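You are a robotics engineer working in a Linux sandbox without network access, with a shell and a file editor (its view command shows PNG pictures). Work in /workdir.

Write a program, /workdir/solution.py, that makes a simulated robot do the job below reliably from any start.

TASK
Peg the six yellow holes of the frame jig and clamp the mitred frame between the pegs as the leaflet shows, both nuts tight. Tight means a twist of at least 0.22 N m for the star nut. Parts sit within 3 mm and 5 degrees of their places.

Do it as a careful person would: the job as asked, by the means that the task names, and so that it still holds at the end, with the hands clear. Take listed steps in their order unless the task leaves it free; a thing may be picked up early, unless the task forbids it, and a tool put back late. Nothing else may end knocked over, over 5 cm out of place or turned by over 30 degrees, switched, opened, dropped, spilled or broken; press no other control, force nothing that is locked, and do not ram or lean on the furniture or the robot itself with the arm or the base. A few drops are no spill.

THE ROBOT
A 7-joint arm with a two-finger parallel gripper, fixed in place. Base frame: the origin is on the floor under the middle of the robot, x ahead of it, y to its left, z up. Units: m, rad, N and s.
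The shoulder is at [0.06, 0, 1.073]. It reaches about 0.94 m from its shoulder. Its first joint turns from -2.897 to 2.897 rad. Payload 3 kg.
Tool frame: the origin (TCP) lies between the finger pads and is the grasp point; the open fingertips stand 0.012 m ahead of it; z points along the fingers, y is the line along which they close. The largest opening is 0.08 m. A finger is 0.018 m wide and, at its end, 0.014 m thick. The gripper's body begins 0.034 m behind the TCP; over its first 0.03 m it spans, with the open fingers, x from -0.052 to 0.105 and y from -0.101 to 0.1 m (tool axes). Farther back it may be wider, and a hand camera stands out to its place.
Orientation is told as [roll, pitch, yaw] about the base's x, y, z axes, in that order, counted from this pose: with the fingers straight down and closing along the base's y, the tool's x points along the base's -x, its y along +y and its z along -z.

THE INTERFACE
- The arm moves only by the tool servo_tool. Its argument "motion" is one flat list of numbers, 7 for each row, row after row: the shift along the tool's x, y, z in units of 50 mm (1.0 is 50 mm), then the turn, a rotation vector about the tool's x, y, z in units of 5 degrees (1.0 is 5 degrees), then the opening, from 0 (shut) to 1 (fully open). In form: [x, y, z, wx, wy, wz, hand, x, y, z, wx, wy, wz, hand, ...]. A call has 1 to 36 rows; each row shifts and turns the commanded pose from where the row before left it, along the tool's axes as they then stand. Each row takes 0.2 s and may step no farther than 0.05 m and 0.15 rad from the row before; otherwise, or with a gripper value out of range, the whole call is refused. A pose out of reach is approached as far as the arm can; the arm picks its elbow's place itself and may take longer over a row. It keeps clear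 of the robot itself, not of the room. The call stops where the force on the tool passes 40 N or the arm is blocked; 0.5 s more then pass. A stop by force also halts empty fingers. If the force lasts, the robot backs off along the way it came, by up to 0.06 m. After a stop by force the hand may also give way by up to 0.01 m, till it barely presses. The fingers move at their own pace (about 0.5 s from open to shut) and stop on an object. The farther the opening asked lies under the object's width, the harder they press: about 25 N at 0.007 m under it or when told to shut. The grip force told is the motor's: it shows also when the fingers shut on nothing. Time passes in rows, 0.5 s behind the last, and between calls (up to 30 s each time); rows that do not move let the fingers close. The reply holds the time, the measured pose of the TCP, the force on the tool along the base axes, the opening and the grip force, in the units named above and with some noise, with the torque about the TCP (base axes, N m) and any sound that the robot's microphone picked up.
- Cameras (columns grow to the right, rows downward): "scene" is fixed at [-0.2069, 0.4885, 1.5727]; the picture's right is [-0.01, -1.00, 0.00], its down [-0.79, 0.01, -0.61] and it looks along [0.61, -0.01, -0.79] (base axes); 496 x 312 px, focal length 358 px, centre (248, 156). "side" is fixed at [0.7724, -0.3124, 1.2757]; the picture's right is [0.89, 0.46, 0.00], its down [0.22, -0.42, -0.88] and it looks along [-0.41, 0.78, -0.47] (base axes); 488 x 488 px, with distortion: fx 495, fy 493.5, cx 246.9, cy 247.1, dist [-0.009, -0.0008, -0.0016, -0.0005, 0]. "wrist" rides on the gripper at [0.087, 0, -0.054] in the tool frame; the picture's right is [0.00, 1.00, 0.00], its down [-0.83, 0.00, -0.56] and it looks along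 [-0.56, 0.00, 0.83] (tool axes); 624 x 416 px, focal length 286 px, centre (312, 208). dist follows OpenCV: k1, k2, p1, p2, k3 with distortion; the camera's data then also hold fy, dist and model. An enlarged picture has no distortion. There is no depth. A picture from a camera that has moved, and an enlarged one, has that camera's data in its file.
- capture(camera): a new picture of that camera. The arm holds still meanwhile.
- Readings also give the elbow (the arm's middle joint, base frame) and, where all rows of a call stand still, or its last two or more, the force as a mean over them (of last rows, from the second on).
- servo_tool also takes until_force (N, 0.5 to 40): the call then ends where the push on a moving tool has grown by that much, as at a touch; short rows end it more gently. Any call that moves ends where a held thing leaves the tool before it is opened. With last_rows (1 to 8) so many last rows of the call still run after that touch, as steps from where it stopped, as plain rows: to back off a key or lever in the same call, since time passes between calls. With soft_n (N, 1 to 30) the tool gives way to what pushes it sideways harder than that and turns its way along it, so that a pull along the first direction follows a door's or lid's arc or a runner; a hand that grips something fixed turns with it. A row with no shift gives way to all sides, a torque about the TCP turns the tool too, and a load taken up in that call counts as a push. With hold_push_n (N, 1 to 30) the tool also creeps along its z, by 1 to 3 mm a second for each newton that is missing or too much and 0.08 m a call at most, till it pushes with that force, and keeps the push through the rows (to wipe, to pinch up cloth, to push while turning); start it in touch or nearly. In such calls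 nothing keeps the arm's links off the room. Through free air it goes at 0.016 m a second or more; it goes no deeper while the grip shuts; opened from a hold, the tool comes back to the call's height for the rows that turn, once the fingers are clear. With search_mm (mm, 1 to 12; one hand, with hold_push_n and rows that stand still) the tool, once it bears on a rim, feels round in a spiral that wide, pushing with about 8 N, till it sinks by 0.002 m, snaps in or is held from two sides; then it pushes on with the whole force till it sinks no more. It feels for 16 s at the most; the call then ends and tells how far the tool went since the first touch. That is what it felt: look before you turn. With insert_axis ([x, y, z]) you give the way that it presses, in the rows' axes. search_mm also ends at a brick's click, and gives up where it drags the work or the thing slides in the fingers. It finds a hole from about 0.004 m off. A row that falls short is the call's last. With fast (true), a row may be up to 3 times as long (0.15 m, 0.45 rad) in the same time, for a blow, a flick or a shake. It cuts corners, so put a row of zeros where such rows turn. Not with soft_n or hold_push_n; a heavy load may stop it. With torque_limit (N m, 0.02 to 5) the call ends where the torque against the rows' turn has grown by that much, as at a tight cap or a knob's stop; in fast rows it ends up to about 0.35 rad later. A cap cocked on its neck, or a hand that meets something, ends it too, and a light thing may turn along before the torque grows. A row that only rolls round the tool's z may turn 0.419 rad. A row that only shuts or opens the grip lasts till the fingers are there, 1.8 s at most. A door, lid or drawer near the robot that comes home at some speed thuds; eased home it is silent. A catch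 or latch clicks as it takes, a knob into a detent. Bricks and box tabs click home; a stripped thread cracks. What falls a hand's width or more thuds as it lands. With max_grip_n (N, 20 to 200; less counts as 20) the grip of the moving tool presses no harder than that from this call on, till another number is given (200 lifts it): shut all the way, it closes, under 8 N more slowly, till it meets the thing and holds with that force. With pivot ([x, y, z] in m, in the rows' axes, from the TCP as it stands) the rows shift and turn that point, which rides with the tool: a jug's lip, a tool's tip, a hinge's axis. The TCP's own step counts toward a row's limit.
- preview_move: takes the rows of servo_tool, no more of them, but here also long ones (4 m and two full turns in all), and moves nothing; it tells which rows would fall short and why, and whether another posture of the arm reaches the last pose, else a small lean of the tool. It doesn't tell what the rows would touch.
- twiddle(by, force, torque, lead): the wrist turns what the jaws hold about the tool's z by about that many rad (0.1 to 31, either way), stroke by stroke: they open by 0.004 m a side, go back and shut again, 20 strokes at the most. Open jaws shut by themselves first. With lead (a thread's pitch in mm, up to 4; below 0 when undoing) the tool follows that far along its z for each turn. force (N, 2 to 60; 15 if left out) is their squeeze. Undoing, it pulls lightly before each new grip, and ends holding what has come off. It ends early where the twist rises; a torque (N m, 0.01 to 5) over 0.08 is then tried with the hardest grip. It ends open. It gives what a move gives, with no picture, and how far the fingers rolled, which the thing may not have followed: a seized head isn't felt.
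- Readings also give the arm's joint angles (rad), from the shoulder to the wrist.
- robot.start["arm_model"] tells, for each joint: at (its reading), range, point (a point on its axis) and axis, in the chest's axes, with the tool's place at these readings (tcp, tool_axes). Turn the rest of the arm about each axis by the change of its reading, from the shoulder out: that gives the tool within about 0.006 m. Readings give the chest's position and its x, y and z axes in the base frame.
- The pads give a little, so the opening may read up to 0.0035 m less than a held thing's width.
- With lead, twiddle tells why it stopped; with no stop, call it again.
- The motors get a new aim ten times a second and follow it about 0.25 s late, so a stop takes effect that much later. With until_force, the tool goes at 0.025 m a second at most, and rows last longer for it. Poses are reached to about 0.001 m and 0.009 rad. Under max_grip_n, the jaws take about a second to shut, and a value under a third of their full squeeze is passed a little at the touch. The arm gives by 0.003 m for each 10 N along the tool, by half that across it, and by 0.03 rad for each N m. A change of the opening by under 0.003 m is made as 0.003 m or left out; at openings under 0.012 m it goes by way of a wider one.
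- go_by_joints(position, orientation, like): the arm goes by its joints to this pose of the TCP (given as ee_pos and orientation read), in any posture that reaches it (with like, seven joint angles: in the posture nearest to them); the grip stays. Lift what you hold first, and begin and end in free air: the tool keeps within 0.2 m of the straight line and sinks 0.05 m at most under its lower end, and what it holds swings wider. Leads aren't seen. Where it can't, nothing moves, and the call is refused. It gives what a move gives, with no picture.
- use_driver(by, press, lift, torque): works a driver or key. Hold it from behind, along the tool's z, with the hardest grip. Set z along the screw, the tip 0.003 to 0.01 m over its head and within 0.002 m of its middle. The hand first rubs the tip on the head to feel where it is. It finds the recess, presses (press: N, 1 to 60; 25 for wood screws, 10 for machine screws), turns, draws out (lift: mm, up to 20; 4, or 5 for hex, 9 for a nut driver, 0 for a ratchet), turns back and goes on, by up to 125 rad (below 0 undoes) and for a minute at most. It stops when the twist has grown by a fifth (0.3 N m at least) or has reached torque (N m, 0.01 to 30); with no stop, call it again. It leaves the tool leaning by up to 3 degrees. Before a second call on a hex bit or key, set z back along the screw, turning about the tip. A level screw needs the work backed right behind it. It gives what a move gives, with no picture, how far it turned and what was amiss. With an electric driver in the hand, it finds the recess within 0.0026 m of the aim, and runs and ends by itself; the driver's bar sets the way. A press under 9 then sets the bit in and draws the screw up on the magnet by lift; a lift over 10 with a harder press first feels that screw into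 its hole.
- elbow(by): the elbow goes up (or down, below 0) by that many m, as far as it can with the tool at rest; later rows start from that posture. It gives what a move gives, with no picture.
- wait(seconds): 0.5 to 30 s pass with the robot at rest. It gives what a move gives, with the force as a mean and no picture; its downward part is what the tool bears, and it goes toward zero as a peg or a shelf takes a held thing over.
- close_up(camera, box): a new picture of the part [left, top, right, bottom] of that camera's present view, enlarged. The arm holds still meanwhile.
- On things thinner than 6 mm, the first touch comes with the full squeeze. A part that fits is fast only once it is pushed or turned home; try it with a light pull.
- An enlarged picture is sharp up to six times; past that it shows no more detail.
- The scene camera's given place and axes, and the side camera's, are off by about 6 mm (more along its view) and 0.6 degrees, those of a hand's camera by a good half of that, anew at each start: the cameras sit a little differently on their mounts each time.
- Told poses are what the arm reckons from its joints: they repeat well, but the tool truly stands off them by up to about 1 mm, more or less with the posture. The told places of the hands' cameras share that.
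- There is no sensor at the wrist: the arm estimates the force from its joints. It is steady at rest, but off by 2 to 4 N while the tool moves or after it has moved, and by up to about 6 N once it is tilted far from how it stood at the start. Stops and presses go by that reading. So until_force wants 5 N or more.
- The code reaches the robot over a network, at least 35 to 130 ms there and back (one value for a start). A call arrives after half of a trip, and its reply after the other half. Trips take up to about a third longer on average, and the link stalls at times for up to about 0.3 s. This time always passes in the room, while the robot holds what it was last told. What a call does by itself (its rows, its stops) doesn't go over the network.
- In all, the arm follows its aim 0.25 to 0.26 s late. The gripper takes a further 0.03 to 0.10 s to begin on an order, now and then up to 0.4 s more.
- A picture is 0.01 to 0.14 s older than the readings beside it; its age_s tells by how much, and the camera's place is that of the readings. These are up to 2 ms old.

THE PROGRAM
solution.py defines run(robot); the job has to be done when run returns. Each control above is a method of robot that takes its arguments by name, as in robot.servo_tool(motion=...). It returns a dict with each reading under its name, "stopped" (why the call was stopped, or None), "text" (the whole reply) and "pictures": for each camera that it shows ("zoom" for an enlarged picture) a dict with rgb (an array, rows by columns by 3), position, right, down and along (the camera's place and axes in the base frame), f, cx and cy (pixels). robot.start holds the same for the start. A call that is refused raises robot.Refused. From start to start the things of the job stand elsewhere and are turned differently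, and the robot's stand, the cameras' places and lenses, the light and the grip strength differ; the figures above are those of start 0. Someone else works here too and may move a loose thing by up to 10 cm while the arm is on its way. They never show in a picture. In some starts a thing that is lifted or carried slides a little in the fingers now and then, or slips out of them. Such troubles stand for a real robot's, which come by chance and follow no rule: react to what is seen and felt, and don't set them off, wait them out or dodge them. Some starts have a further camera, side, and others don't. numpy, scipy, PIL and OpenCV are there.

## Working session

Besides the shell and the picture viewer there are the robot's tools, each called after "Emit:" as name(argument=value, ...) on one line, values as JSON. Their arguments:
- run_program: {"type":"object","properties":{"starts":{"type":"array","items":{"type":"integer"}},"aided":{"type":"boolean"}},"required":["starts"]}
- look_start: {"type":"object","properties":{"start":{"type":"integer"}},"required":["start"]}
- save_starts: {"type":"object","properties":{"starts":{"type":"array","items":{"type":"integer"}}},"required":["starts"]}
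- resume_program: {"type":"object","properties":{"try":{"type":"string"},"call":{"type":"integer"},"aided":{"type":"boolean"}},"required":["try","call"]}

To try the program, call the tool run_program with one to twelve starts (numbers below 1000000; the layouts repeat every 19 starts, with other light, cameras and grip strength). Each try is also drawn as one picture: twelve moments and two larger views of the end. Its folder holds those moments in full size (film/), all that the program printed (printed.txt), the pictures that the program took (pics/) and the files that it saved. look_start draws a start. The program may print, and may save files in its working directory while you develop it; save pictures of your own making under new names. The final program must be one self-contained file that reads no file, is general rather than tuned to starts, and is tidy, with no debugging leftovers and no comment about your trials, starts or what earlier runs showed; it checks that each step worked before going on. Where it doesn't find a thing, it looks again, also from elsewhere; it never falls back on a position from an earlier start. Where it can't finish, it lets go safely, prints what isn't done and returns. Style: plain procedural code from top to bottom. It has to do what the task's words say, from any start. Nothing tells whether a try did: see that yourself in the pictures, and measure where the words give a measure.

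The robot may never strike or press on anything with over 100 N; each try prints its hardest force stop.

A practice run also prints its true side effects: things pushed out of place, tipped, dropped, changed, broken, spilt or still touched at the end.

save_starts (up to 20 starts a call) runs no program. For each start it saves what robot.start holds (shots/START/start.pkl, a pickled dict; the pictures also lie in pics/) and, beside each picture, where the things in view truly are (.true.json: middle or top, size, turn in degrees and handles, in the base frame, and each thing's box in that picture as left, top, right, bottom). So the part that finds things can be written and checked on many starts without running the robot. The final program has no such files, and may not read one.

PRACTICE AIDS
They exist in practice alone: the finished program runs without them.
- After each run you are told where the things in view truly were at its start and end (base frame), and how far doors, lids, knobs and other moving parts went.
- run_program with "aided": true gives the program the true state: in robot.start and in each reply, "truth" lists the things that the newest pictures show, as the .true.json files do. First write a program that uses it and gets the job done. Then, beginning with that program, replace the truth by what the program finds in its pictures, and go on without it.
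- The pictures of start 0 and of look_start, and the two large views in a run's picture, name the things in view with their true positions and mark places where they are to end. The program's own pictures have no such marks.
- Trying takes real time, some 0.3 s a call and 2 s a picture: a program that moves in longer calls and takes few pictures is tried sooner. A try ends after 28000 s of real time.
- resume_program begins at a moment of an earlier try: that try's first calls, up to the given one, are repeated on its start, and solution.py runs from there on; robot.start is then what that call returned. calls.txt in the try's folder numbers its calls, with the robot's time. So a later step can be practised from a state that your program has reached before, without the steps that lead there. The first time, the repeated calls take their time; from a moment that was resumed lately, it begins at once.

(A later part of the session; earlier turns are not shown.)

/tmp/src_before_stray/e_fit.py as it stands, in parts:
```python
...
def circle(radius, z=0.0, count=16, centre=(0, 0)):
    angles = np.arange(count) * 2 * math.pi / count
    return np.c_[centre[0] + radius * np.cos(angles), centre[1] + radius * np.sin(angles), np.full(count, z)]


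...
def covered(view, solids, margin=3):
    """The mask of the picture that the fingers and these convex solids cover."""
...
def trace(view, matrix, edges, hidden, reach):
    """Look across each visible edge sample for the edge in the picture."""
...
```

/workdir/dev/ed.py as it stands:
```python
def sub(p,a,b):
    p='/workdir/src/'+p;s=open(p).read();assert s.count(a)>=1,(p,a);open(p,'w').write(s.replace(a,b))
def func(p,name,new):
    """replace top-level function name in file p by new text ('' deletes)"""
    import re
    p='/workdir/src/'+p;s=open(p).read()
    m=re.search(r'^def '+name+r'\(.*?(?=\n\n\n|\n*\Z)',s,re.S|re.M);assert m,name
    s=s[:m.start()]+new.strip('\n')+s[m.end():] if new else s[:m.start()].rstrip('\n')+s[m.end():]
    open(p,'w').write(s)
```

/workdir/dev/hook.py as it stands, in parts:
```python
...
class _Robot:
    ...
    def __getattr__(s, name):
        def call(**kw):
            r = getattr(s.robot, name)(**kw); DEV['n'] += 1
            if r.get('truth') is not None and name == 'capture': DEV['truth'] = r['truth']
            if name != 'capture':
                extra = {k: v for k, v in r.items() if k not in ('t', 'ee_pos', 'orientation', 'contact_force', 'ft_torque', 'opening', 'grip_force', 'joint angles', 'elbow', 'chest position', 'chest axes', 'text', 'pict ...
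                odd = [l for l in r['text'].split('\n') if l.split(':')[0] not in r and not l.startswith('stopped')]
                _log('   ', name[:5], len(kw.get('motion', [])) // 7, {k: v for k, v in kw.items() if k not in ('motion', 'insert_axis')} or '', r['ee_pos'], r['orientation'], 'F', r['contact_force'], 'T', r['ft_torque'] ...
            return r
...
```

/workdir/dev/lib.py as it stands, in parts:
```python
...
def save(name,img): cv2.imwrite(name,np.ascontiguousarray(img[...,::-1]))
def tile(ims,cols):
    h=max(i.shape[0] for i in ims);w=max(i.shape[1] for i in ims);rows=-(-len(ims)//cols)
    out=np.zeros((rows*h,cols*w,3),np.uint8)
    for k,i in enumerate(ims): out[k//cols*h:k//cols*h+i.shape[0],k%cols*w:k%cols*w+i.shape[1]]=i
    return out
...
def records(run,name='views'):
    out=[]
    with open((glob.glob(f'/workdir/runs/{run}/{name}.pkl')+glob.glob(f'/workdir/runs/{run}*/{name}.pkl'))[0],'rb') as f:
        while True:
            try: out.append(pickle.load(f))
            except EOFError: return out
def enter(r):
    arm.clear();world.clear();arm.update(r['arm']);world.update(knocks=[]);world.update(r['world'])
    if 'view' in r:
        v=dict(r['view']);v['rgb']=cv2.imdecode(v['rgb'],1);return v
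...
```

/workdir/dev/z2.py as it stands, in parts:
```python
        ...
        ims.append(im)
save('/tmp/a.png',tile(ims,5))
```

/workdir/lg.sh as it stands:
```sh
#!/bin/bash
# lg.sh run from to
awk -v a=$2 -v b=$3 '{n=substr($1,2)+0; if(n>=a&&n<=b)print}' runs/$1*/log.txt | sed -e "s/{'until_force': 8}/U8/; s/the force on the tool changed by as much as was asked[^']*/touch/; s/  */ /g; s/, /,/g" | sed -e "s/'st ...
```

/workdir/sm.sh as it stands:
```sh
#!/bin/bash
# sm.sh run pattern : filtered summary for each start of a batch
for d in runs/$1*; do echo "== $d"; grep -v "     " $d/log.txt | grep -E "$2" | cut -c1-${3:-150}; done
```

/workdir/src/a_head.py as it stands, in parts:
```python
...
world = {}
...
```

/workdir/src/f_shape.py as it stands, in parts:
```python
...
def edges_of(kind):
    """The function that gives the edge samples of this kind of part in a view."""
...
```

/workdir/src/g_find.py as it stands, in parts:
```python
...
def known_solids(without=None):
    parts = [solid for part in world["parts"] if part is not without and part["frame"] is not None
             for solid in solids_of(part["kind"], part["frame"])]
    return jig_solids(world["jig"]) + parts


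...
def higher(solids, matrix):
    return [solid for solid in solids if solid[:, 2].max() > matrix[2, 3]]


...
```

Emit:
run_program(starts=[1,4,9,12,15,23], aided=true)

```text
start 1: the program ran to its end; ended at 811 s after 480 calls; force stops 1, the hardest at 40 N; side effects: none; picture: runs/026_start1/film.png
truly, at the start (base frame, m): locating peg middle [0.262, 0.382, 0.772], turned -45.0 degrees; locating peg middle [0.296, 0.416, 0.772], turned -45.0 degrees; locating peg middle [0.33, 0.45, 0.772], turned -45.0 degrees; locating peg middle [0.363, 0.484, 0.772], turned -45.0 degrees; locating peg middle [0.397, 0.518, 0.772], turned -45.0 degrees; locating peg middle [0.431, 0.552, 0.772], turned -45.0 degrees; long mitred tube middle [0.363, 0.566, 0.75], turned 46.0 degrees; long mitred tube middle [0.307, 0.606, 0.75], turned -151.0 degrees; short mitred tube middle [0.231, 0.445, 0.75], turned 52.0 degrees; short mitred tube middle [0.168, 0.475, 0.75], turned -127.0 degrees; clamp bridge middle [0.628, 0.485, 0.748], turned -170.0 degrees; clamp bridge middle [0.452, 0.155, 0.748], turned 30.0 degrees; star nut middle [0.564, 0.177, 0.751], turned -161.0 degrees; star nut middle [0.747, 0.25, 0.751], turned -10.0 degrees
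truly, at the end (base frame, m): locating peg middle [0.41, 0.325, 0.788], turned -34.0 degrees; locating peg middle [0.481, 0.254, 0.788], turned -34.0 degrees; locating peg middle [0.516, 0.431, 0.788], turned -38.0 degrees; locating peg middle [0.445, 0.431, 0.788], turned -79.0 degrees; locating peg middle [0.587, 0.361, 0.788], turned -43.0 degrees; locating peg middle [0.552, 0.255, 0.788], turned -45.0 degrees; long mitred tube middle [0.536, 0.38, 0.79], turned 135.0 degrees; long mitred tube middle [0.461, 0.306, 0.79], turned -45.0 degrees; short mitred tube middle [0.676, 0.24, 0.75], turned -89.0 degrees; short mitred tube middle [0.322, 0.272, 0.75], turned 135.0 degrees; clamp bridge middle [0.628, 0.485, 0.748], turned -170.0 degrees; clamp bridge middle [0.452, 0.155, 0.748], turned 30.0 degrees; star nut middle [0.564, 0.177, 0.751], turned -161.0 degrees; star nut middle [0.747, 0.25, 0.751], turned -10.0 degrees; leaflet middle [0.752, 0.584, 0.873], turned -44.0 degrees; pointed upright middle [0.695, 0.044, 0.752], turned -45.0 degrees
truly, parts that move: left fixture clamp lever turns from 0 (shut) to 98 (open) degrees: 98 at the start, 98 to 98 on the way, 98 at the end; left fixture clamp plunger slides from -1 (shut) to 14 (open) mm: 12.1 at the start, 12.1 to 12.1 on the way, 12.1 at the end
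Trying again: the long tube slipped out of the fingers.
Trying again: the short tube slipped out of the fingers.
Trying again: the long tube is not in its place.
Trying again: the long tube is not in its place.
Not done: 0 of 2 short tubes are seen in place; 0 of 2 bridges are seen in place; 0 of 2 nuts are seen in place.

start 4: the program ran to its end; ended at 1099 s after 584 calls; force stops 0; side effects: none; picture: runs/026_start4/film.png
truly, at the start (base frame, m): locating peg middle [0.226, 0.417, 0.772], turned -45.0 degrees; locating peg middle [0.26, 0.451, 0.772], turned -45.0 degrees; locating peg middle [0.294, 0.485, 0.772], turned -45.0 degrees; locating peg middle [0.328, 0.519, 0.772], turned -45.0 degrees; locating peg middle [0.362, 0.553, 0.772], turned -45.0 degrees; locating peg middle [0.396, 0.587, 0.772], turned -45.0 degrees; long mitred tube middle [0.563, 0.541, 0.75], turned 135.0 degrees; long mitred tube middle [0.269, 0.618, 0.75], turned -122.0 degrees; short mitred tube middle [0.297, 0.321, 0.75], turned -81.0 degrees; short mitred tube middle [0.185, 0.517, 0.75], turned 140.0 degrees; clamp bridge middle [0.584, 0.147, 0.748], turned 14.0 degrees; clamp bridge middle [0.496, 0.188, 0.748], turned -44.0 degrees; star nut middle [0.636, 0.406, 0.751], turned 47.0 degrees; star nut middle [0.648, 0.281, 0.751], turned -17.0 degrees; grill rod middle [0.124, 0.583, 0.76], turned 45.0 degrees; grill rod middle [0.095, 0.612, 0.76], turned 45.0 degrees
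truly, at the end (base frame, m): locating peg middle [0.375, 0.36, 0.788], turned -34.0 degrees; locating peg middle [0.516, 0.29, 0.788], turned -44.0 degrees; locating peg middle [0.41, 0.467, 0.788], turned -43.0 degrees; locating peg middle [0.552, 0.396, 0.788], turned -56.0 degrees; locating peg middle [0.481, 0.467, 0.788], turned -34.0 degrees; locating peg middle [0.445, 0.29, 0.788], turned -56.0 degrees; long mitred tube middle [0.427, 0.34, 0.79], turned -45.0 degrees; long mitred tube middle [0.501, 0.416, 0.79], turned -45.0 degrees; short mitred tube middle [0.408, 0.433, 0.79], turned -135.0 degrees; short mitred tube middle [0.356, 0.239, 0.75], turned 135.0 degrees; clamp bridge middle [0.584, 0.147, 0.748], turned 14.0 degrees; clamp bridge middle [0.496, 0.188, 0.748], turned -44.0 degrees; star nut middle [0.636, 0.406, 0.751], turned 47.0 degrees; star nut middle [0.648, 0.281, 0.751], turned -17.0 degrees; leaflet middle [0.738, 0.575, 0.873], turned -48.0 degrees; pointed upright middle [0.659, 0.08, 0.752], turned -45.0 degrees
truly, parts that move: left fixture clamp lever turns from 0 (shut) to 98 (open) degrees: 98 at the start, 98 to 98 on the way, 98 at the end; left fixture clamp plunger slides from -1 (shut) to 14 (open) mm: 12.1 at the start, 12.1 to 12.1 on the way, 12.1 at the end
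Trying again: the long tube slipped out of the fingers.
Trying again: the short tube slipped out of the fingers.
Trying again: the long tube is not in its place.
Trying again: the long tube is not in its place.
Trying again: the long tube is not in its place.
Not done: 1 of 2 long tubes are seen in place; 0 of 2 short tubes are seen in place; 0 of 2 bridges are seen in place; 0 of 2 nuts are seen in place.

start 9: the program ran to its end; ended at 709 s after 408 calls; force stops 1, the hardest at 40 N; side effects: none; picture: runs/026_start9/film.png
truly, at the start (base frame, m): locating peg middle [0.455, 0.235, 0.772], turned -90.0 degrees; locating peg middle [0.503, 0.235, 0.772], turned -90.0 degrees; locating peg middle [0.551, 0.235, 0.772], turned -90.0 degrees; locating peg middle [0.599, 0.235, 0.772], turned -90.0 degrees; locating peg middle [0.647, 0.235, 0.772], turned -90.0 degrees; locating peg middle [0.695, 0.235, 0.772], turned -90.0 degrees; long mitred tube middle [0.715, 0.295, 0.75], turned -168.0 degrees; long mitred tube middle [0.647, 0.369, 0.75], turned 2.0 degrees; short mitred tube middle [0.487, 0.307, 0.75], turned -13.0 degrees; short mitred tube middle [0.456, 0.106, 0.75], turned -115.0 degrees; clamp bridge middle [0.433, -0.055, 0.748], turned -20.0 degrees; clamp bridge middle [0.546, -0.183, 0.748], turned -168.0 degrees; star nut middle [0.69, -0.116, 0.751], turned 112.0 degrees; star nut middle [0.66, -0.191, 0.751], turned -111.0 degrees; grill rod middle [0.5, 0.425, 0.76], turned 0.0 degrees; grill rod middle [0.5, 0.465, 0.76], turned 0.0 degrees
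truly, at the end (base frame, m): locating peg middle [0.52, 0.09, 0.788], turned -91.0 degrees; locating peg middle [0.67, -0.01, 0.788], turned -79.0 degrees; locating peg middle [0.67, 0.09, 0.788], turned -78.0 degrees; locating peg middle [0.52, -0.01, 0.788], turned -81.0 degrees; locating peg middle [0.57, -0.06, 0.788], turned -89.0 degrees; locating peg middle [0.62, 0.14, 0.788], turned -90.0 degrees; long mitred tube middle [0.551, 0.051, 0.79], turned -89.0 degrees; long mitred tube middle [0.769, 0.194, 0.75], turned -90.0 degrees; short mitred tube middle [0.471, -0.187, 0.75], turned 90.0 degrees; short mitred tube middle [0.594, 0.316, 0.75], turned 0.0 degrees; clamp bridge middle [0.433, -0.055, 0.748], turned -20.0 degrees; clamp bridge middle [0.546, -0.183, 0.748], turned -168.0 degrees; star nut middle [0.69, -0.116, 0.751], turned 112.0 degrees; star nut middle [0.66, -0.191, 0.751], turned -111.0 degrees; leaflet middle [0.893, -0.057, 0.873], turned -103.0 degrees; pointed upright middle [0.523, -0.31, 0.752], turned -90.0 degrees
truly, parts that move: left fixture clamp lever turns from 0 (shut) to 98 (open) degrees: 98 at the start, 98 to 98 on the way, 98 at the end; left fixture clamp plunger slides from -1 (shut) to 14 (open) mm: 12.1 at the start, 12.1 to 12.1 on the way, 12.1 at the end
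Trying again: the peg slipped out of the fingers.
Trying again: the long tube slipped out of the fingers.
Trying again: the long tube is not where it was.
Trying again: the long tube is not in its place.
Trying again: the long tube is not in its place.
Trying again: the arm did not get through.
Trying again: the arm did not get through.
Trying again: the arm did not get through.
Trying again: the arm did not get through.
Trying again: the arm did not get through.
Trying again: the arm did not get through.
Trying again: the arm did not get through.
Trying again: the arm did not get through.
Trying again: the arm did not get through.
Trying again: the arm did not get through.
Not done: 0 of 2 long tubes are seen in place; 0 of 2 short tubes are seen in place; 0 of 2 bridges are seen in place; 0 of 2 nuts are seen in place.

start 12: the program ran to its end; ended at 1048 s after 574 calls; force stops 0; side effects: none; picture: runs/026_start12/film.png
truly, at the start (base frame, m): locating peg middle [0.191, 0.523, 0.772], turned -45.0 degrees; locating peg middle [0.225, 0.557, 0.772], turned -45.0 degrees; locating peg middle [0.259, 0.591, 0.772], turned -45.0 degrees; locating peg middle [0.293, 0.625, 0.772], turned -45.0 degrees; locating peg middle [0.327, 0.659, 0.772], turned -45.0 degrees; locating peg middle [0.361, 0.693, 0.772], turned -45.0 degrees; long mitred tube middle [0.273, 0.775, 0.75], turned -103.0 degrees; long mitred tube middle [0.428, 0.704, 0.75], turned -52.0 degrees; short mitred tube middle [0.136, 0.616, 0.75], turned 46.0 degrees; short mitred tube middle [0.095, 0.645, 0.75], turned 43.0 degrees; clamp bridge middle [0.563, 0.287, 0.748], turned 37.0 degrees; clamp bridge middle [0.349, 0.297, 0.748], turned -154.0 degrees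; star nut middle [0.625, 0.445, 0.751], turned -50.0 degrees; star nut middle [0.629, 0.348, 0.751], turned 152.0 degrees; grill rod middle [0.088, 0.689, 0.76], turned 45.0 degrees; grill rod middle [0.06, 0.718, 0.76], turned 45.0 degrees
truly, at the end (base frame, m): locating peg middle [0.481, 0.396, 0.788], turned -44.0 degrees; locating peg middle [0.339, 0.466, 0.788], turned -56.0 degrees; locating peg middle [0.516, 0.502, 0.788], turned -45.0 degrees; locating peg middle [0.41, 0.396, 0.788], turned -34.0 degrees; locating peg middle [0.446, 0.573, 0.788], turned -45.0 degrees; locating peg middle [0.375, 0.573, 0.788], turned -43.0 degrees; long mitred tube middle [0.465, 0.521, 0.79], turned 135.0 degrees; long mitred tube middle [0.39, 0.447, 0.79], turned -45.0 degrees; short mitred tube middle [0.479, 0.255, 0.75], turned 136.0 degrees; short mitred tube middle [0.232, 0.678, 0.75], turned 45.0 degrees; clamp bridge middle [0.563, 0.287, 0.748], turned 37.0 degrees; clamp bridge middle [0.349, 0.297, 0.748], turned -154.0 degrees; star nut middle [0.625, 0.445, 0.751], turned -50.0 degrees; star nut middle [0.629, 0.348, 0.751], turned 152.0 degrees; leaflet middle [0.709, 0.691, 0.873], turned -41.0 degrees; pointed upright middle [0.624, 0.186, 0.752], turned -45.0 degrees
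truly, parts that move: left fixture clamp lever turns from 0 (shut) to 98 (open) degrees: 98 at the start, 98 to 98 on the way, 98 at the end; left fixture clamp plunger slides from -1 (shut) to 14 (open) mm: 12.1 at the start, 12.1 to 12.1 on the way, 12.1 at the end
Trying again: the short tube slipped out of the fingers.
Trying again: the short tube slipped out of the fingers.
Trying again: the short tube is not where it was.
Trying again: the long tube is not in its place.
Trying again: the long tube is not in its place.
Not done: 0 of 2 short tubes are seen in place; 0 of 2 bridges are seen in place; 0 of 2 nuts are seen in place.

start 15: the program ran to its end; ended at 712 s after 425 calls; force stops 0; side effects: none; picture: runs/026_start15/film.png
truly, at the start (base frame, m): locating peg middle [0.156, 0.417, 0.772], turned -45.0 degrees; locating peg middle [0.19, 0.451, 0.772], turned -45.0 degrees; locating peg middle [0.223, 0.485, 0.772], turned -45.0 degrees; locating peg middle [0.257, 0.519, 0.772], turned -45.0 degrees; locating peg middle [0.291, 0.553, 0.772], turned -45.0 degrees; locating peg middle [0.325, 0.587, 0.772], turned -45.0 degrees; long mitred tube middle [0.243, 0.574, 0.75], turned 48.0 degrees; long mitred tube middle [0.183, 0.654, 0.75], turned -126.0 degrees; short mitred tube middle [0.267, 0.322, 0.75], turned -34.0 degrees; short mitred tube middle [0.369, 0.699, 0.75], turned 157.0 degrees; clamp bridge middle [0.393, 0.151, 0.748], turned 45.0 degrees; clamp bridge middle [0.724, 0.234, 0.748], turned -137.0 degrees; star nut middle [0.474, 0.214, 0.751], turned -139.0 degrees; star nut middle [0.572, 0.242, 0.751], turned -171.0 degrees; pointed upright middle [0.589, 0.08, 0.752], turned -45.0 degrees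; left fixture clamp lever middle [0.676, -0.047, 0.892], turned to 98.0 degrees (shut 0.0, open 98.0)
truly, at the end (base frame, m): locating peg middle [0.375, 0.29, 0.788], turned -44.0 degrees; locating peg middle [0.339, 0.467, 0.788], turned -34.0 degrees; locating peg middle [0.446, 0.29, 0.788], turned -44.0 degrees; locating peg middle [0.41, 0.467, 0.788], turned -37.0 degrees; locating peg middle [0.304, 0.36, 0.788], turned -45.0 degrees; locating peg middle [0.481, 0.396, 0.788], turned -44.0 degrees; long mitred tube middle [0.355, 0.341, 0.79], turned 135.0 degrees; long mitred tube middle [0.175, 0.553, 0.75], turned 45.0 degrees; short mitred tube middle [0.214, 0.308, 0.75], turned 135.0 degrees; short mitred tube middle [0.517, 0.148, 0.75], turned -180.0 degrees; clamp bridge middle [0.393, 0.151, 0.748], turned 45.0 degrees; clamp bridge middle [0.724, 0.234, 0.748], turned -137.0 degrees; star nut middle [0.474, 0.214, 0.751], turned -139.0 degrees; star nut middle [0.572, 0.242, 0.751], turned -171.0 degrees; leaflet middle [0.634, 0.528, 0.873], turned -44.0 degrees; pointed upright middle [0.589, 0.08, 0.752], turned -45.0 degrees
truly, parts that move: left fixture clamp lever turns from 0 (shut) to 98 (open) degrees: 98 at the start, 98 to 98 on the way, 98 at the end; left fixture clamp plunger slides from -1 (shut) to 14 (open) mm: 12.1 at the start, 12.1 to 12.1 on the way, 12.1 at the end
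Trying again: the long tube slipped out of the fingers.
Trying again: the long tube is not in its place.
Trying again: the long tube is not in its place.
Trying again: the long tube is not where it was.
Not done: 1 of 2 long tubes are seen in place; 0 of 2 short tubes are seen in place; 0 of 2 bridges are seen in place; 0 of 2 nuts are seen in place.

start 23: the program ran to its end; ended at 806 s after 441 calls; force stops 0; side effects: none; picture: runs/026_start23/film.png
truly, at the start (base frame, m): locating peg middle [0.226, 0.417, 0.772], turned -45.0 degrees; locating peg middle [0.26, 0.451, 0.772], turned -45.0 degrees; locating peg middle [0.294, 0.485, 0.772], turned -45.0 degrees; locating peg middle [0.328, 0.519, 0.772], turned -45.0 degrees; locating peg middle [0.362, 0.553, 0.772], turned -45.0 degrees; locating peg middle [0.396, 0.587, 0.772], turned -45.0 degrees; long mitred tube middle [0.563, 0.541, 0.75], turned 135.0 degrees; long mitred tube middle [0.269, 0.618, 0.75], turned -122.0 degrees; short mitred tube middle [0.297, 0.321, 0.75], turned -81.0 degrees; short mitred tube middle [0.185, 0.517, 0.75], turned 140.0 degrees; clamp bridge middle [0.584, 0.147, 0.748], turned 14.0 degrees; clamp bridge middle [0.496, 0.188, 0.748], turned -44.0 degrees; star nut middle [0.636, 0.406, 0.751], turned 47.0 degrees; star nut middle [0.648, 0.281, 0.751], turned -17.0 degrees; pointed upright middle [0.659, 0.08, 0.752], turned -45.0 degrees; left fixture clamp lever middle [0.747, -0.047, 0.892], turned to 98.0 degrees (shut 0.0, open 98.0)
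truly, at the end (base frame, m): locating peg middle [0.516, 0.29, 0.788], turned -45.0 degrees; locating peg middle [0.481, 0.467, 0.788], turned -44.0 degrees; locating peg middle [0.375, 0.36, 0.788], turned -35.0 degrees; locating peg middle [0.552, 0.396, 0.788], turned -45.0 degrees; locating peg middle [0.445, 0.29, 0.788], turned -56.0 degrees; locating peg middle [0.41, 0.467, 0.788], turned -45.0 degrees; long mitred tube middle [0.5, 0.416, 0.79], turned 135.0 degrees; long mitred tube middle [0.425, 0.342, 0.79], turned -45.0 degrees; short mitred tube middle [0.358, 0.237, 0.75], turned 135.0 degrees; short mitred tube middle [0.409, 0.434, 0.79], turned -135.0 degrees; clamp bridge middle [0.584, 0.147, 0.748], turned 14.0 degrees; clamp bridge middle [0.496, 0.188, 0.748], turned -44.0 degrees; star nut middle [0.636, 0.406, 0.751], turned 47.0 degrees; star nut middle [0.648, 0.281, 0.751], turned -17.0 degrees; leaflet middle [0.738, 0.575, 0.873], turned -48.0 degrees; pointed upright middle [0.659, 0.08, 0.752], turned -45.0 degrees
truly, parts that move: left fixture clamp lever turns from 0 (shut) to 98 (open) degrees: 98 at the start, 98 to 98 on the way, 98 at the end; left fixture clamp plunger slides from -1 (shut) to 14 (open) mm: 12.1 at the start, 12.1 to 12.1 on the way, 12.1 at the end
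Trying again: the long tube slipped out of the fingers.
Trying again: the long tube is not in its place.
Trying again: the short tube is not where it was.
Trying again: the long tube is not in its place.
Not done: 1 of 2 long tubes are seen in place; 0 of 2 short tubes are seen in place; 0 of 2 bridges are seen in place; 0 of 2 nuts are seen in place.
```

```bash
cd /workdir && ./sm.sh 026_start1/ "x" >/dev/null; grep -v "     " runs/026_start1/log.txt | grep -E "CHECK (long|short)|TROUBLE|FALLEN|DROPPED|PUT|SLIPS" | cut -c1-170; ./sm.sh 026_start15 "CHECK (long|short)|TROUBLE|FALLEN|DROPPED" 170
```

```text
[20 t24] SLIPS ['short tube2', 'long tube2', 'nut1']
[109 t158] DROPPED long tube (-94.7 56.2 90.3 -172.5 51.3 0.3)
[110 t159] TROUBLE the long tube slipped out of the fingers
[126 t191] FALLEN long tube 5 0.93 (-101.2 66.3 8.8 2.1 6 154.2) 1.0 true [ 0.3 -0.3  0.7] tilt 0 16s
[132 t218] PUT long tube (-225 200 -30 0 0 180)
[153 t247] CHECK long tube 1 True (-0.7 -0.9 -0.1 0 0 0) 0.65 true [ 1.  -0.4 -0.4] tilt 0
[168 t271] CHECK long tube 0 True (-1.7 0.6 -0.1 0 0 0.7) 0.47 true [-0.9  0.6 -0.4] tilt 0
[174 t279] CHECK long tube 0 True (0.1 0.1 0 0 0 -0.6) 0.48 true [-0.9  0.6 -0.4] tilt 0
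[174 t279] CHECK long tube 1 True (-0.5 -1 -0.6 0 0 -0.1) 0.69 true [ 1.  -0.4 -0.4] tilt 0
[183 t292] DROPPED short tube (27.6 3.5 88.8 124.5 -122.9 7.6)
[184 t293] TROUBLE the short tube slipped out of the fingers
[200 t324] FALLEN short tube 5 0.74 (16.8 -6.8 9.4 -20.8 -99.2 124) 0.22 true [ 1.6 -0.1  0.2] tilt 90 16s
[206 t352] PUT short tube (-75 -175 -30 0 -127.3 127.3)
[218 t372] CHECK long tube 0 True (-0.7 0.5 -0.5 0 0 -0.2) 0.47 true [-0.9  0.6 -0.4] tilt 0
[218 t372] CHECK long tube 1 True (-0.1 -1.1 -0.4 0 0 0) 0.69 true [ 1.  -0.4 -0.4] tilt 0
[253 t433] CHECK short tube 0 True (0.1 0.5 -0.1 0 0 -0.2) 0.75 true [ 0.5 -0.2 -0.6] tilt 180
[271 t461] CHECK short tube 1 True (-0.3 -1.4 -0.2 0 0 0.4) 0.92 true [ 0.2  0.1 -0.8] tilt 0
[277 t469] CHECK long tube 0 False False 0.45 true [ 0.1 -0.4 -0.4] tilt 0
[283 t478] CHECK long tube 0 False False 0.61 true [ 0.1 -0.4 -0.4] tilt 0
[283 t478] TROUBLE the long tube is not in its place
[299 t511] FALLEN long tube 5 0.77 (-1.1 -54.3 9.5 -13 0.1 0.1) 0.97 true [ 1.9 -0.2  0.1] tilt 0 17s
[305 t537] PUT short tube (-100 150 -30 0 0 180)
[317 t558] PUT short tube (200 50 -30 0 0 135)
[329 t576] PUT long tube (-275 -50 -30 0 0 90)
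[341 t598] CHECK long tube 1 True (1.3 -0.8 -0.4 0 0 0.2) 0.68 true [-1.   0.6 -0.4] tilt 0
[356 t621] CHECK long tube 0 True (0.3 0.1 -0.2 0 0 -0.1) 0.43 true [-0.8 -1.1  0.1] tilt 0
[362 t628] CHECK long tube 1 True (1.4 -0.9 -0.4 0 0 0.2) 0.69 true [-1.   0.6 -0.4] tilt 0
[362 t628] CHECK long tube 0 True (0.2 -0.1 -0.4 0 0 -0.1) 0.53 true [-0.8 -1.1  0.1] tilt 0
[380 t656] CHECK short tube 1 True (0.1 -1.3 -0.2 0 0 0.6) 0.88 true [ 0.3  0.  -0.9] tilt 0
[398 t683] CHECK short tube 0 True (0.1 -0.4 -0.1 0 0 -0.4) 0.78 true [ 0.6 -0.4 -0.4] tilt 180
[404 t690] CHECK long tube 1 False (4.2 -1.2 -0.5 0 0 0.1) 0.73 true [-1.   0.6 -0.4] tilt 0
[410 t698] CHECK long tube 1 False (3 -1.1 -0.4 0 0 0.2) 0.82 true [-1.   0.6 -0.4] tilt 0
[410 t698] TROUBLE the long tube is not in its place
[422 t716] PUT short tube (-75 -175 -30 0 0 180)
[434 t737] PUT short tube (200 50 -30 0 0 135)
[446 t756] PUT long tube (175 175 -30 0 0 0)
[458 t778] CHECK long tube 0 True (0.2 -0.4 -0.4 0 0 -0.2) 0.51 true [-0.8 -1.1  0.1] tilt 0
[473 t803] CHECK long tube 1 True (-0.3 -1.2 0 0 0 -0.3) 0.6 true [ 0.8 -0.4 -0.7] tilt 0
[479 t810] CHECK long tube 1 True (-0.4 -0.8 -0.5 0 0 -0.2) 0.67 true [ 0.8 -0.4 -0.7] tilt 0
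[479 t810] CHECK long tube 0 True (0 -0.4 -0.3 0 0 -0.2) 0.49 true [-0.8 -1.1  0.1] tilt 0
== runs/026_start15
[113 t197] DROPPED long tube (-66.3 46.3 90.5 -176.1 36.9 0)
[114 t198] TROUBLE the long tube slipped out of the fingers
[135 t240] CHECK long tube 1 True (-0.3 0.3 -0.1 0 0 -0.2) 0.53 true [ 0.4 -0.  -0.1] tilt 0
[162 t287] CHECK long tube 0 True (0.5 -0.7 -0.2 0 0 0) 0.45 true [-0.6 -0.6  1.2] tilt 180
[168 t295] CHECK long tube 1 True (-0.4 0.6 -0.8 0 0 0) 0.6 true [ 0.4 -0.  -0.1] tilt 0
[168 t295] CHECK long tube 0 True (0.5 -0.7 -0.5 0 0 0.1) 0.55 true [-0.6 -0.6  1.2] tilt 180
[186 t323] CHECK short tube 1 True (0 -0.9 0 0 0 1.3) 0.78 true [0.1 1.  0.9] tilt 0
[230 t396] CHECK short tube 0 True (-0.2 -0.2 -0.2 0 0 0.7) 1.0 true [0.3 0.3 1. ] tilt 0
[236 t408] CHECK long tube 1 False False 0.69 true [-0.6  1.  -0.1] tilt 0
[242 t417] CHECK long tube 1 False (5.9 0.1 -0.3 0 0 0) 0.65 true [-0.6  1.  -0.1] tilt 0
[242 t417] TROUBLE the long tube is not in its place
[292 t505] CHECK long tube 0 True (0 -0.6 -0.5 0 0 -0.3) 0.55 true [-0.6  0.4  1.2] tilt 180
[307 t527] CHECK long tube 1 True (0.3 0.1 0 0 0 -0.1) 0.54 true [-0.6  1.1  0.4] tilt 0
[313 t534] CHECK long tube 1 True (0 0.3 -0.7 0 0 0.1) 0.64 true [-0.6  1.1  0.4] tilt 0
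[313 t534] CHECK long tube 0 True (0.1 -0.5 -0.4 0 0 -0.3) 0.53 true [-0.6  0.4  1.2] tilt 180
[331 t561] CHECK short tube 1 True (0.1 -0.6 -0.1 0 0 1.4) 0.75 true [0.5 0.8 1. ] tilt 0
[349 t591] CHECK short tube 0 True (0 0.1 0 0 0 -0.7) 0.78 true [0.8 0.8 1.1] tilt 0
[355 t598] CHECK long tube 1 False (5.2 0.2 -0.6 0 0 0.3) 0.71 true [-0.6  1.1  0.4] tilt 0
[361 t607] CHECK long tube 1 False (3.8 0.1 -0.4 0 0 0.3) 0.7 true [-0.6  1.1  0.4] tilt 0
[361 t607] TROUBLE the long tube is not in its place
[410 t692] CHECK long tube 0 True (0.5 -0.9 -0.6 0 0 0) 0.57 true [-0.6 -0.6  1.2] tilt 180
[418 t703] TROUBLE the long tube is not where it was
[424 t711] CHECK long tube 0 True (0.5 -0.8 -0.4 0 0 0) 0.53 true [-0.6 -0.6  1.2] tilt 180grep: runs/026_start1/calls.txt/log.txt: Not a directory
grep: runs/026_start1/film/log.txt: No such file or directory
grep: runs/026_start1/film.png/log.txt: Not a directory
grep: runs/026_start1/log.txt/log.txt: Not a directory
grep: runs/026_start1/pics/log.txt: No such file or directory
grep: runs/026_start1/printed.txt/log.txt: Not a directory
grep: runs/026_start1/solution.py/log.txt: Not a directory
grep: runs/026_start1/states.pkl/log.txt: Not a directory
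grep: runs/026_start1/views.pkl/log.txt: Not a directory
```

```bash
cd /workdir/dev && sed -n 40,80p lib.py | grep -A8 "^def records\|^def enter" && cat > z3.py <<'E'
from lib import *
RR=[r for r in records(sys.argv[1]) if int(sys.argv[2])<=r['n']<=int(sys.argv[3])];ims=[]
for r in RR:
    v=enter(r);im=(255*(v['rgb']/255)**0.7).astype(np.uint8);im=cv2.resize(im,None,fx=2,fy=2,interpolation=cv2.INTER_CUBIC)
    for p in world['parts']:
        if p['seat'] is not None and p['kind']=='long tube':
            t=trace(v,p['frame'],edges_of(p['kind'])(v,p['frame']),covered(v,higher(known_solids(p)[2:],p['frame'])),3)
            for q,w in zip((t['target']+0.5)*2,t['weight']): cv2.circle(im,(int(q[0]),int(q[1])),1,(0,255,0) if w>0.5 else (255,0,0),-1)
    ims.append(im[170:670,300:950])
save('/tmp/a.png',tile(ims[:4],2))
E
python z3.py 026_start1 272 279
```

```text
def records(run,name='views'):
    out=[]
    with open((glob.glob(f'/workdir/runs/{run}/{name}.pkl')+glob.glob(f'/workdir/runs/{run}*/{name}.pkl'))[0],'rb') as f:
        while True:
            try: out.append(pickle.load(f))
            except EOFError: return out
def enter(r):
    arm.clear();world.clear();arm.update(r['arm']);world.update(knocks=[]);world.update(r['world'])
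    if 'view' in r:
        v=dict(r['view']);v['rgb']=cv2.imdecode(v['rgb'],1);return v
def v6(m): return np.r_[m[:3,3]*1000,np.degrees(Rotation.from_matrix(m[:3,:3]).as_rotvec())].round(1)
def truth_rel(r,J,word=''):
    return [(t['name'][:5],*(apply(inverse(J),t['centre'])*1000).round(1).tolist(),round(t['yaw']-math.degrees(heading(J))),t['tilt']) for t in r['truth'] or [] if word in t['name'] and t['name'] in KIND]
def held_frame(v): return v['tool']@inverse(arm['held']['grip'])
def run_survey(run):
```

View /tmp/a.png

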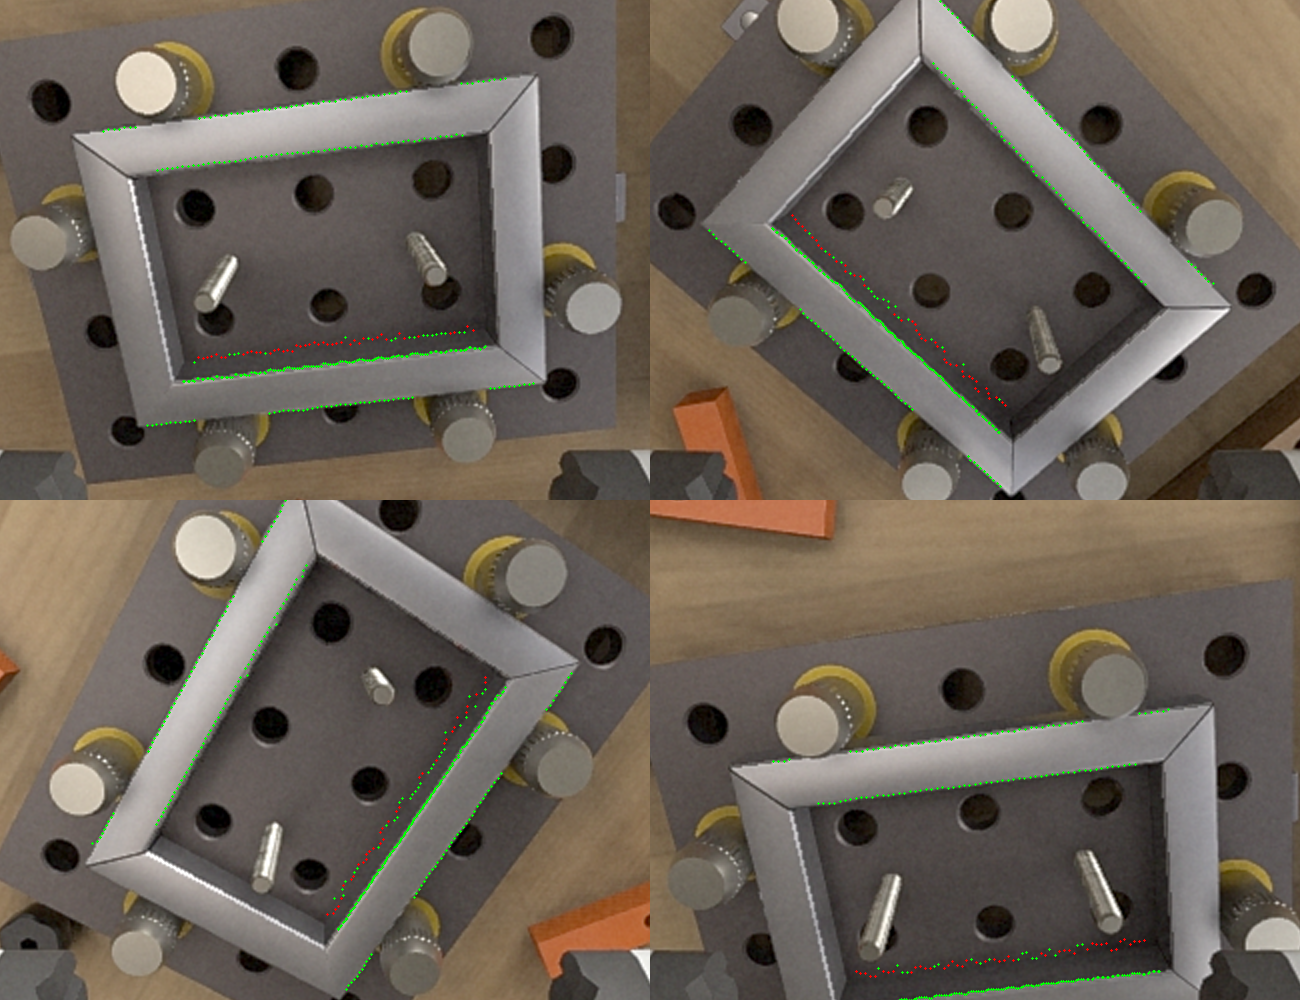

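```bash
cd /workdir && ./sm.sh 026_start9 "CHECK (long|short)|TROUBLE|FALLEN|DROPPED|PUT|FOUND|CONFIRM long" 150 | head -42; n=$(grep -m1 "did not get" runs/026_start9/log.txt | cut -d' ' -f1 | tr -d '['); ./lg.sh 026_start9 $((n-6)) $((n+6)) 200
```

```text
== runs/026_start9
[95 t138] DROPPED peg (-49 -43.6 88.4 166.1 -68.8 -0.1)
[96 t140] TROUBLE the peg slipped out of the fingers
[112 t170] FALLEN peg 5 0.87 (-77 -35.2 26.8 -0.2 0 0) 1.0 true [ 1.2  0.1 -2.6] tilt 0 5s
[128 t201] CONFIRM long tube 1 True (0.3 1.2 -0.1 0 0 -0.5) 0.91 [0.99 1.  ]
[135 t212] DROPPED long tube (-49.3 -19.1 87.8 -178.3 23.4 0.2)
[136 t213] TROUBLE the long tube slipped out of the fingers
[142 t222] FOUND long tube (-146 -28.6 -29.9 -89 -15.9 15.9) 0.0 true [ -6.5 -10.9  36.1] tilt 94
[144 t232] CONFIRM long tube 1 True (0.9 -0.9 0 0 0 -0.5) 0.92 [0.99 1.  ]
[157 t253] CHECK long tube 1 True (-0.3 -1.1 -0.1 0 0 0.2) 0.69 true [ 1.6  0.5 -2. ] tilt 0
[159 t257] CONFIRM long tube 1 False (0 0 0 0 0 0) 0.0 [-0.07  1.  ]
[165 t266] CONFIRM long tube 3 False (0 0 0 0 0 0) 0.67 [0.89 2.45]
[165 t266] TROUBLE the long tube is not where it was
[181 t301] FALLEN long tube 5 0.78 (-134.8 -36.9 8.7 -0.4 98.7 -125) 0.26 true [ 1.9  0.3 -2.5] tilt 94 17s
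[183 t320] CONFIRM long tube 1 True (-0.1 0.2 -1.1 1.8 0 0.4) 0.81 [0.99 1.  ]
[187 t326] PUT long tube (-275 75 -30 -69.3 -69.3 69.3)
[199 t352] CHECK long tube 1 True (-0.2 -0.5 -0.3 0 0 0.2) 0.68 true [ 1.6  0.5 -2. ] tilt 0
[201 t356] CONFIRM long tube 1 True (-0.6 0.4 0 0 -0.4 0) 0.92 [0.98 1.  ]
[218 t387] CONFIRM long tube 1 True (0.2 0.4 -0.2 0 0 -0.1) 0.9 [0.99 1.  ]
[231 t409] CHECK long tube 0 True (-0.5 0.5 -0.2 0 0 0.4) 0.45 true [-0.1  0.7 -1.5] tilt 0
[237 t416] CHECK long tube 1 True (-0.2 -0.6 -0.3 0 0 0.3) 0.69 true [ 1.6  0.5 -2. ] tilt 0
[237 t416] CHECK long tube 0 True (-0.3 0.4 -0.3 0 0 0.3) 0.43 true [-0.1  0.7 -1.5] tilt 0
[255 t445] CHECK short tube 0 True (0 0.2 0 0 0 -0.5) 0.9 true [-0.  -0.3 -1.1] tilt 0
[268 t466] FOUND short tube (-75.3 -155.3 -30.1 0 0 -24.9) 1.0 true [ 0.3 -0.2 -1.7] tilt 0
[286 t500] CHECK short tube 1 True (0.1 -0.8 -0.1 0 0 0.4) 0.85 true [ 1.4  0.8 -1.4] tilt 0
[292 t508] CHECK long tube 1 False (4.3 -0.7 -0.3 0 0 0.4) 0.77 true [ 0.6  0.5 -2. ] tilt 0
[298 t517] CHECK long tube 1 False (3.5 -0.8 -0.3 0 0 0.4) 0.78 true [ 0.6  0.5 -2. ] tilt 0
[298 t517] TROUBLE the long tube is not in its place
[306 t529] CONFIRM long tube 1 True (-1.7 -0.1 -0.8 0.4 1.3 -0.1) 0.91 [0. 0.]
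[310 t535] PUT long tube (-150 175 -30 0 0 0)
[322 t558] PUT short tube (-275 0 -30 0 0 90)
[334 t581] PUT short tube (225 -125 -30 0 0 180)
[347 t607] CHECK long tube 0 False False 0.22 true [ 8.9 10.7 -1.5] tilt 0
[353 t616] CHECK long tube 0 False False 0.26 true [ 8.9 10.7 -1.5] tilt 0
[353 t616] TROUBLE the long tube is not in its place
[369 t650] FALLEN long tube 5 0.73 (-10.7 -46.3 10.7 -15.3 -0.7 0.5) 0.96 true [ 3.3  0.5 -2.6] tilt 0 14s
[383 t681] TROUBLE the arm did not get through
[385 t683] TROUBLE the arm did not get through
[387 t685] TROUBLE the arm did not get through
[389 t687] TROUBLE the arm did not get through
[391 t689] TROUBLE the arm did not get through
[393 t691] TROUBLE the arm did not get through
[378 t674] servo 7 [0.6505,0.04,0.9847] [0.0,0.049,0.002] F [-0.5,0.1,0.7] T [-0.04,-0.02,-0.09] o 0.0799 
[380 t676] servo 8 [0.6507,0.3196,0.9846] [0.002,0.049,0.002] F [-1.3,1.4,0.6] T [-0.25,-0.14,0.06] o 0.0799 
[382 t679] servo 5 [0.6021,0.3814,1.016] [0.0,0.218,0.002] F [-2.0,0.4,0.0] T [-0.13,-0.28,-0.09] o 0.0799 {'out of reach,approached as far as the arm can': 'row 3 (row 3: joint 1 at its end (1 is at 
[383 t680] servo 2 [0.6022,0.3813,1.0162] [0.0,0.217,0.002] F [-2.0,0.5,-0.1] T [-0.14,-0.28,-0.1] o 0.0799 
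[383 t681] TROUBLE the arm did not get through
[383 t681] LOOK AGAIN
[384 t681] servo 6 [0.6017,0.3804,1.0149] [0.0,0.217,0.01] F [-2.0,0.7,0.5] T [-0.14,-0.31,-0.1] o 0.0799 {'out of reach,approached as far as the arm can': 'row 1 (row 1: joint 1 at its end (1 is at t
[385 t682] servo 2 [0.6016,0.3805,1.0149] [0.0,0.217,0.01] F [-2.0,0.6,0.5] T [-0.13,-0.3,-0.1] o 0.0799 
[385 t683] TROUBLE the arm did not get through
[385 t683] LOOK AGAIN
[386 t683] servo 6 [0.6016,0.3806,1.0139] [0.005,0.225,0.03] F [-1.4,0.8,0.4] T [-0.07,-0.29,-0.08] o 0.0799 {'out of reach,approached as far as the arm can': 'row 1 (row 1: joint 1 at its end (1 is a
[387 t684] servo 2 [0.6016,0.3804,1.0139] [0.005,0.223,0.03] F [-1.3,0.8,0.3] T [-0.08,-0.28,-0.08] o 0.0799 
[387 t685] TROUBLE the arm did not get through
[387 t685] LOOK AGAIN
[388 t685] servo 6 [0.6011,0.3796,1.0117] [0.005,0.224,0.047] F [-1.7,0.2,0.7] T [0.01,-0.33,0.08] o 0.0799 {'out of reach,approached as far as the arm can': 'row 1 (row 1: joint 1 at its end (1 is at
[389 t686] servo 2 [0.6011,0.3797,1.0118] [0.005,0.224,0.047] F [-1.6,0.2,0.7] T [0.01,-0.32,0.08] o 0.0799 
[389 t687] TROUBLE the arm did not get through
[389 t687] LOOK AGAIN
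```

```bash
cd /workdir && grep -E "^\[(382|384) " runs/026_start9/log.txt | cut -c100-900; python - <<'E'
import pickle,numpy as np
s=pickle.load(open('shots/9/start.pkl','rb')) if __import__('os').path.exists('shots/9/start.pkl') else None
m=s['arm_model']
for k in m: print(k,np.round(m[k],3).tolist() if not isinstance(m[k],str) else m[k])
print(s['joint angles'],s['ee_pos'],s['elbow'],s['chest position'])
E
grep -l "out of reach" runs/02[3-6]*/log.txt; ./lg.sh 026_start9 369 380 130;  sed -n 380,383p runs/026_start9/calls.txt | cut -c1-200
```

```text
.28, -0.09] o 0.0799 {'out of reach, approached as far as the arm can': 'row 3 (row 3: joint 1 at its end (1 is at the shoulder); short by 0.028 m and 0.052 rad)'} 
.31, -0.1] o 0.0799 {'out of reach, approached as far as the arm can': 'row 1 (row 1: joint 1 at its end (1 is at the shoulder); short by 0.009 m and 0.105 rad)'} 
at [0.48, -0.321, 0.026, 2.48, 0.01, 0.984, 0.5]
range [[-2.862, 2.862], [-1.728, 1.728], [-2.862, 2.862], [0.105, 3.037], [-2.862, 2.862], [-0.576, 3.124], [-3.648, 2.077]]
point [[0.06, 0.0, 0.0], [0.06, 0.0, 0.0], [-0.029, -0.046, 0.3], [0.04, -0.008, 0.326], [0.36, 0.168, 0.182], [0.36, 0.168, 0.182], [0.437, 0.21, 0.074]]
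axis [[0.0, 0.0, 1.0], [-0.462, 0.887, 0.0], [-0.28, -0.146, 0.949], [-0.483, 0.875, -0.008], [0.731, 0.398, -0.554], [-0.479, 0.878, 0.0], [-0.001, -0.0, -1.0]]
runs/026_start9/log.txt
[369 t650] FALLEN long tube 5 0.73 (-10.7 -46.3 10.7 -15.3 -0.7 0.5) 0.96 true [ 3.3 0.5 -2.6] tilt 0 14s
[370 t650] servo 13 [0.5838,0.0397,0.9632] [0.0,0.349,0.002] F [-1.0,1.0,-0.4] T [-0.08,-0.07,0.1] o 0.0799 
[372 t668] servo 7 [0.5083,-0.18,1.0203] [0.002,0.349,0.0] F [-1.4,2.1,-0.7] T [-0.46,-0.09,-0.01] o 0.0799 
[374 t670] servo 5 [0.5632,-0.3208,1.0396] [0.002,0.349,-0.002] F [-0.5,-0.1,-0.7] T [-0.04,0.11,-0.07] o 0.0799 
[376 t672] servo 5 [0.6506,-0.2099,0.9849] [0.003,0.05,-0.004] F [-2.2,0.7,-0.9] T [-0.23,-0.2,-0.1] o 0.0799 
[378 t674] servo 7 [0.6505,0.04,0.9847] [0.0,0.049,0.002] F [-0.5,0.1,0.7] T [-0.04,-0.02,-0.09] o 0.0799 
[380 t676] servo 8 [0.6507,0.3196,0.9846] [0.002,0.049,0.002] F [-1.3,1.4,0.6] T [-0.25,-0.14,0.06] o 0.0799 
380 678.7 s servo_tool
381 678.8 s capture
382 680.3 s servo_tool
383 681.4 s servo_toolTraceback (most recent call last):
  File "<stdin>", line 4, in <module>
    return _wrapfunc(a, 'round', decimals=decimals, out=out)
    return _wrapit(obj, method, *args, **kwds)
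    result = getattr(arr, method)(*args, **kwds)
numpy._core._exceptions._UFuncOutputCastingError: Cannot cast ufunc 'multiply' output from dtype('float64') to dtype('bool') with casting rule 'same_kind'
```

```bash
cd /workdir && python - <<'E'
exec(open('dev/ed.py').read())
sub('../dev/hook.py',"'o', r['opening'], extra or ''","'o', r['opening'], 'J', np.round(r['joint angles'], 2)[[0, 1, 2, 4]].tolist(), extra or ''")
E
cat > solution.py <<'E'
import math, numpy as np
def run(robot):
    r = robot.start
    def show(r): print(r['ee_pos'], r['orientation'], r['joint angles'], r['elbow'], r['stopped'], r['t'])
    show(r)
    p, o, j = r['ee_pos'], r['orientation'], r['joint angles']
    az = math.atan2(p[1], p[0] - 0.06)
    try:
        r = robot.go_by_joints(position=p, orientation=o, like=[az, 0, 0, j[3], 0, 1.0, az - o[2]])
        show(r); print(r['text'][-400:])
    except robot.Refused as e: print('refused', e)
E
```

```text
(no output)
```

Emit:
resume_program(try="026_start9", call=383)

```text
start 9: the program ran to its end; ended at 686 s after 1 calls; force stops 1, the hardest at 40 N; side effects: none; picture: runs/027_start9/film.png
truly, at the start (base frame, m): locating peg middle [0.455, 0.235, 0.772], turned -90.0 degrees; locating peg middle [0.503, 0.235, 0.772], turned -90.0 degrees; locating peg middle [0.551, 0.235, 0.772], turned -90.0 degrees; locating peg middle [0.599, 0.235, 0.772], turned -90.0 degrees; locating peg middle [0.647, 0.235, 0.772], turned -90.0 degrees; locating peg middle [0.695, 0.235, 0.772], turned -90.0 degrees; long mitred tube middle [0.715, 0.295, 0.75], turned -168.0 degrees; long mitred tube middle [0.647, 0.369, 0.75], turned 2.0 degrees; short mitred tube middle [0.487, 0.307, 0.75], turned -13.0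 degrees; short mitred tube middle [0.456, 0.106, 0.75], turned -115.0 degrees; clamp bridge middle [0.433, -0.055, 0.748], turned -20.0 degrees; clamp bridge middle [0.546, -0.183, 0.748], turned -168.0 degrees; star nut middle [0.69, -0.116, 0.751], turned 112.0 degrees; star nut middle [0.66, -0.191, 0.751], turned -111.0 degrees; grill rod middle [0.5, 0.425, 0.76], turned 0.0 degrees; grill rod middle [0.5, 0.465, 0.76], turned 0.0 degrees
truly, at the end (base frame, m): locating peg middle [0.52, 0.09, 0.788], turned -91.0 degrees; locating peg middle [0.67, -0.01, 0.788], turned -79.0 degrees; locating peg middle [0.67, 0.09, 0.788], turned -78.0 degrees; locating peg middle [0.52, -0.01, 0.788], turned -81.0 degrees; locating peg middle [0.57, -0.06, 0.788], turned -89.0 degrees; locating peg middle [0.62, 0.14, 0.788], turned -90.0 degrees; long mitred tube middle [0.551, 0.051, 0.79], turned -89.0 degrees; long mitred tube middle [0.769, 0.194, 0.75], turned -90.0 degrees; short mitred tube middle [0.471, -0.187, 0.75], turned 90.0 degrees; short mitred tube middle [0.594, 0.316, 0.75], turned 0.0 degrees; clamp bridge middle [0.433, -0.055, 0.748], turned -20.0 degrees; clamp bridge middle [0.546, -0.183, 0.748], turned -168.0 degrees; star nut middle [0.69, -0.116, 0.751], turned 112.0 degrees; star nut middle [0.66, -0.191, 0.751], turned -111.0 degrees; grill rod middle [0.5, 0.425, 0.76], turned 0.0 degrees; grill rod middle [0.5, 0.465, 0.76], turned 0.0 degrees
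truly, parts that move: left fixture clamp lever turns from 0 (shut) to 98 (open) degrees: 98 at the start, 98 to 98 on the way, 98 at the end; left fixture clamp plunger slides from -1 (shut) to 14 (open) mm: 12.1 at the start, 12.1 to 12.1 on the way, 12.1 at the end
[0.6021, 0.381, 1.0159] [0.0, 0.216, 0.002] [2.857, -1.216, -1.593, 1.384, -1.023, 1.712, 1.121] [0.368, -0.0041, 1.181] None 681.4
[0.602, 0.3808, 1.0161] [-0.002, 0.22, 0.0] [0.588, 0.517, -0.01, 1.452, 0.126, 1.361, 0.539] [0.2499, 0.1248, 1.307] None 685.9
5.9
ee_pos: [0.602, 0.3808, 1.0161]
orientation: [-0.002, 0.22, 0.0]
contact_force: [-1.0, 0.4, -0.4]
ft_torque: [-0.07, -0.05, 0.05]
opening: 0.0799
grip_force: 0.1
joint angles: [0.588, 0.517, -0.01, 1.452, 0.126, 1.361, 0.539]
elbow: [0.2499, 0.1248, 1.307]
chest position: [0.0, -0.0001, 1.0729]
chest axes: [[1.0, 0.0, 0.0], [0.0, 1.0, 0.0], [0.0, 0.0, 1.0]]
stops so far: 1, the hardest at 40 N
```

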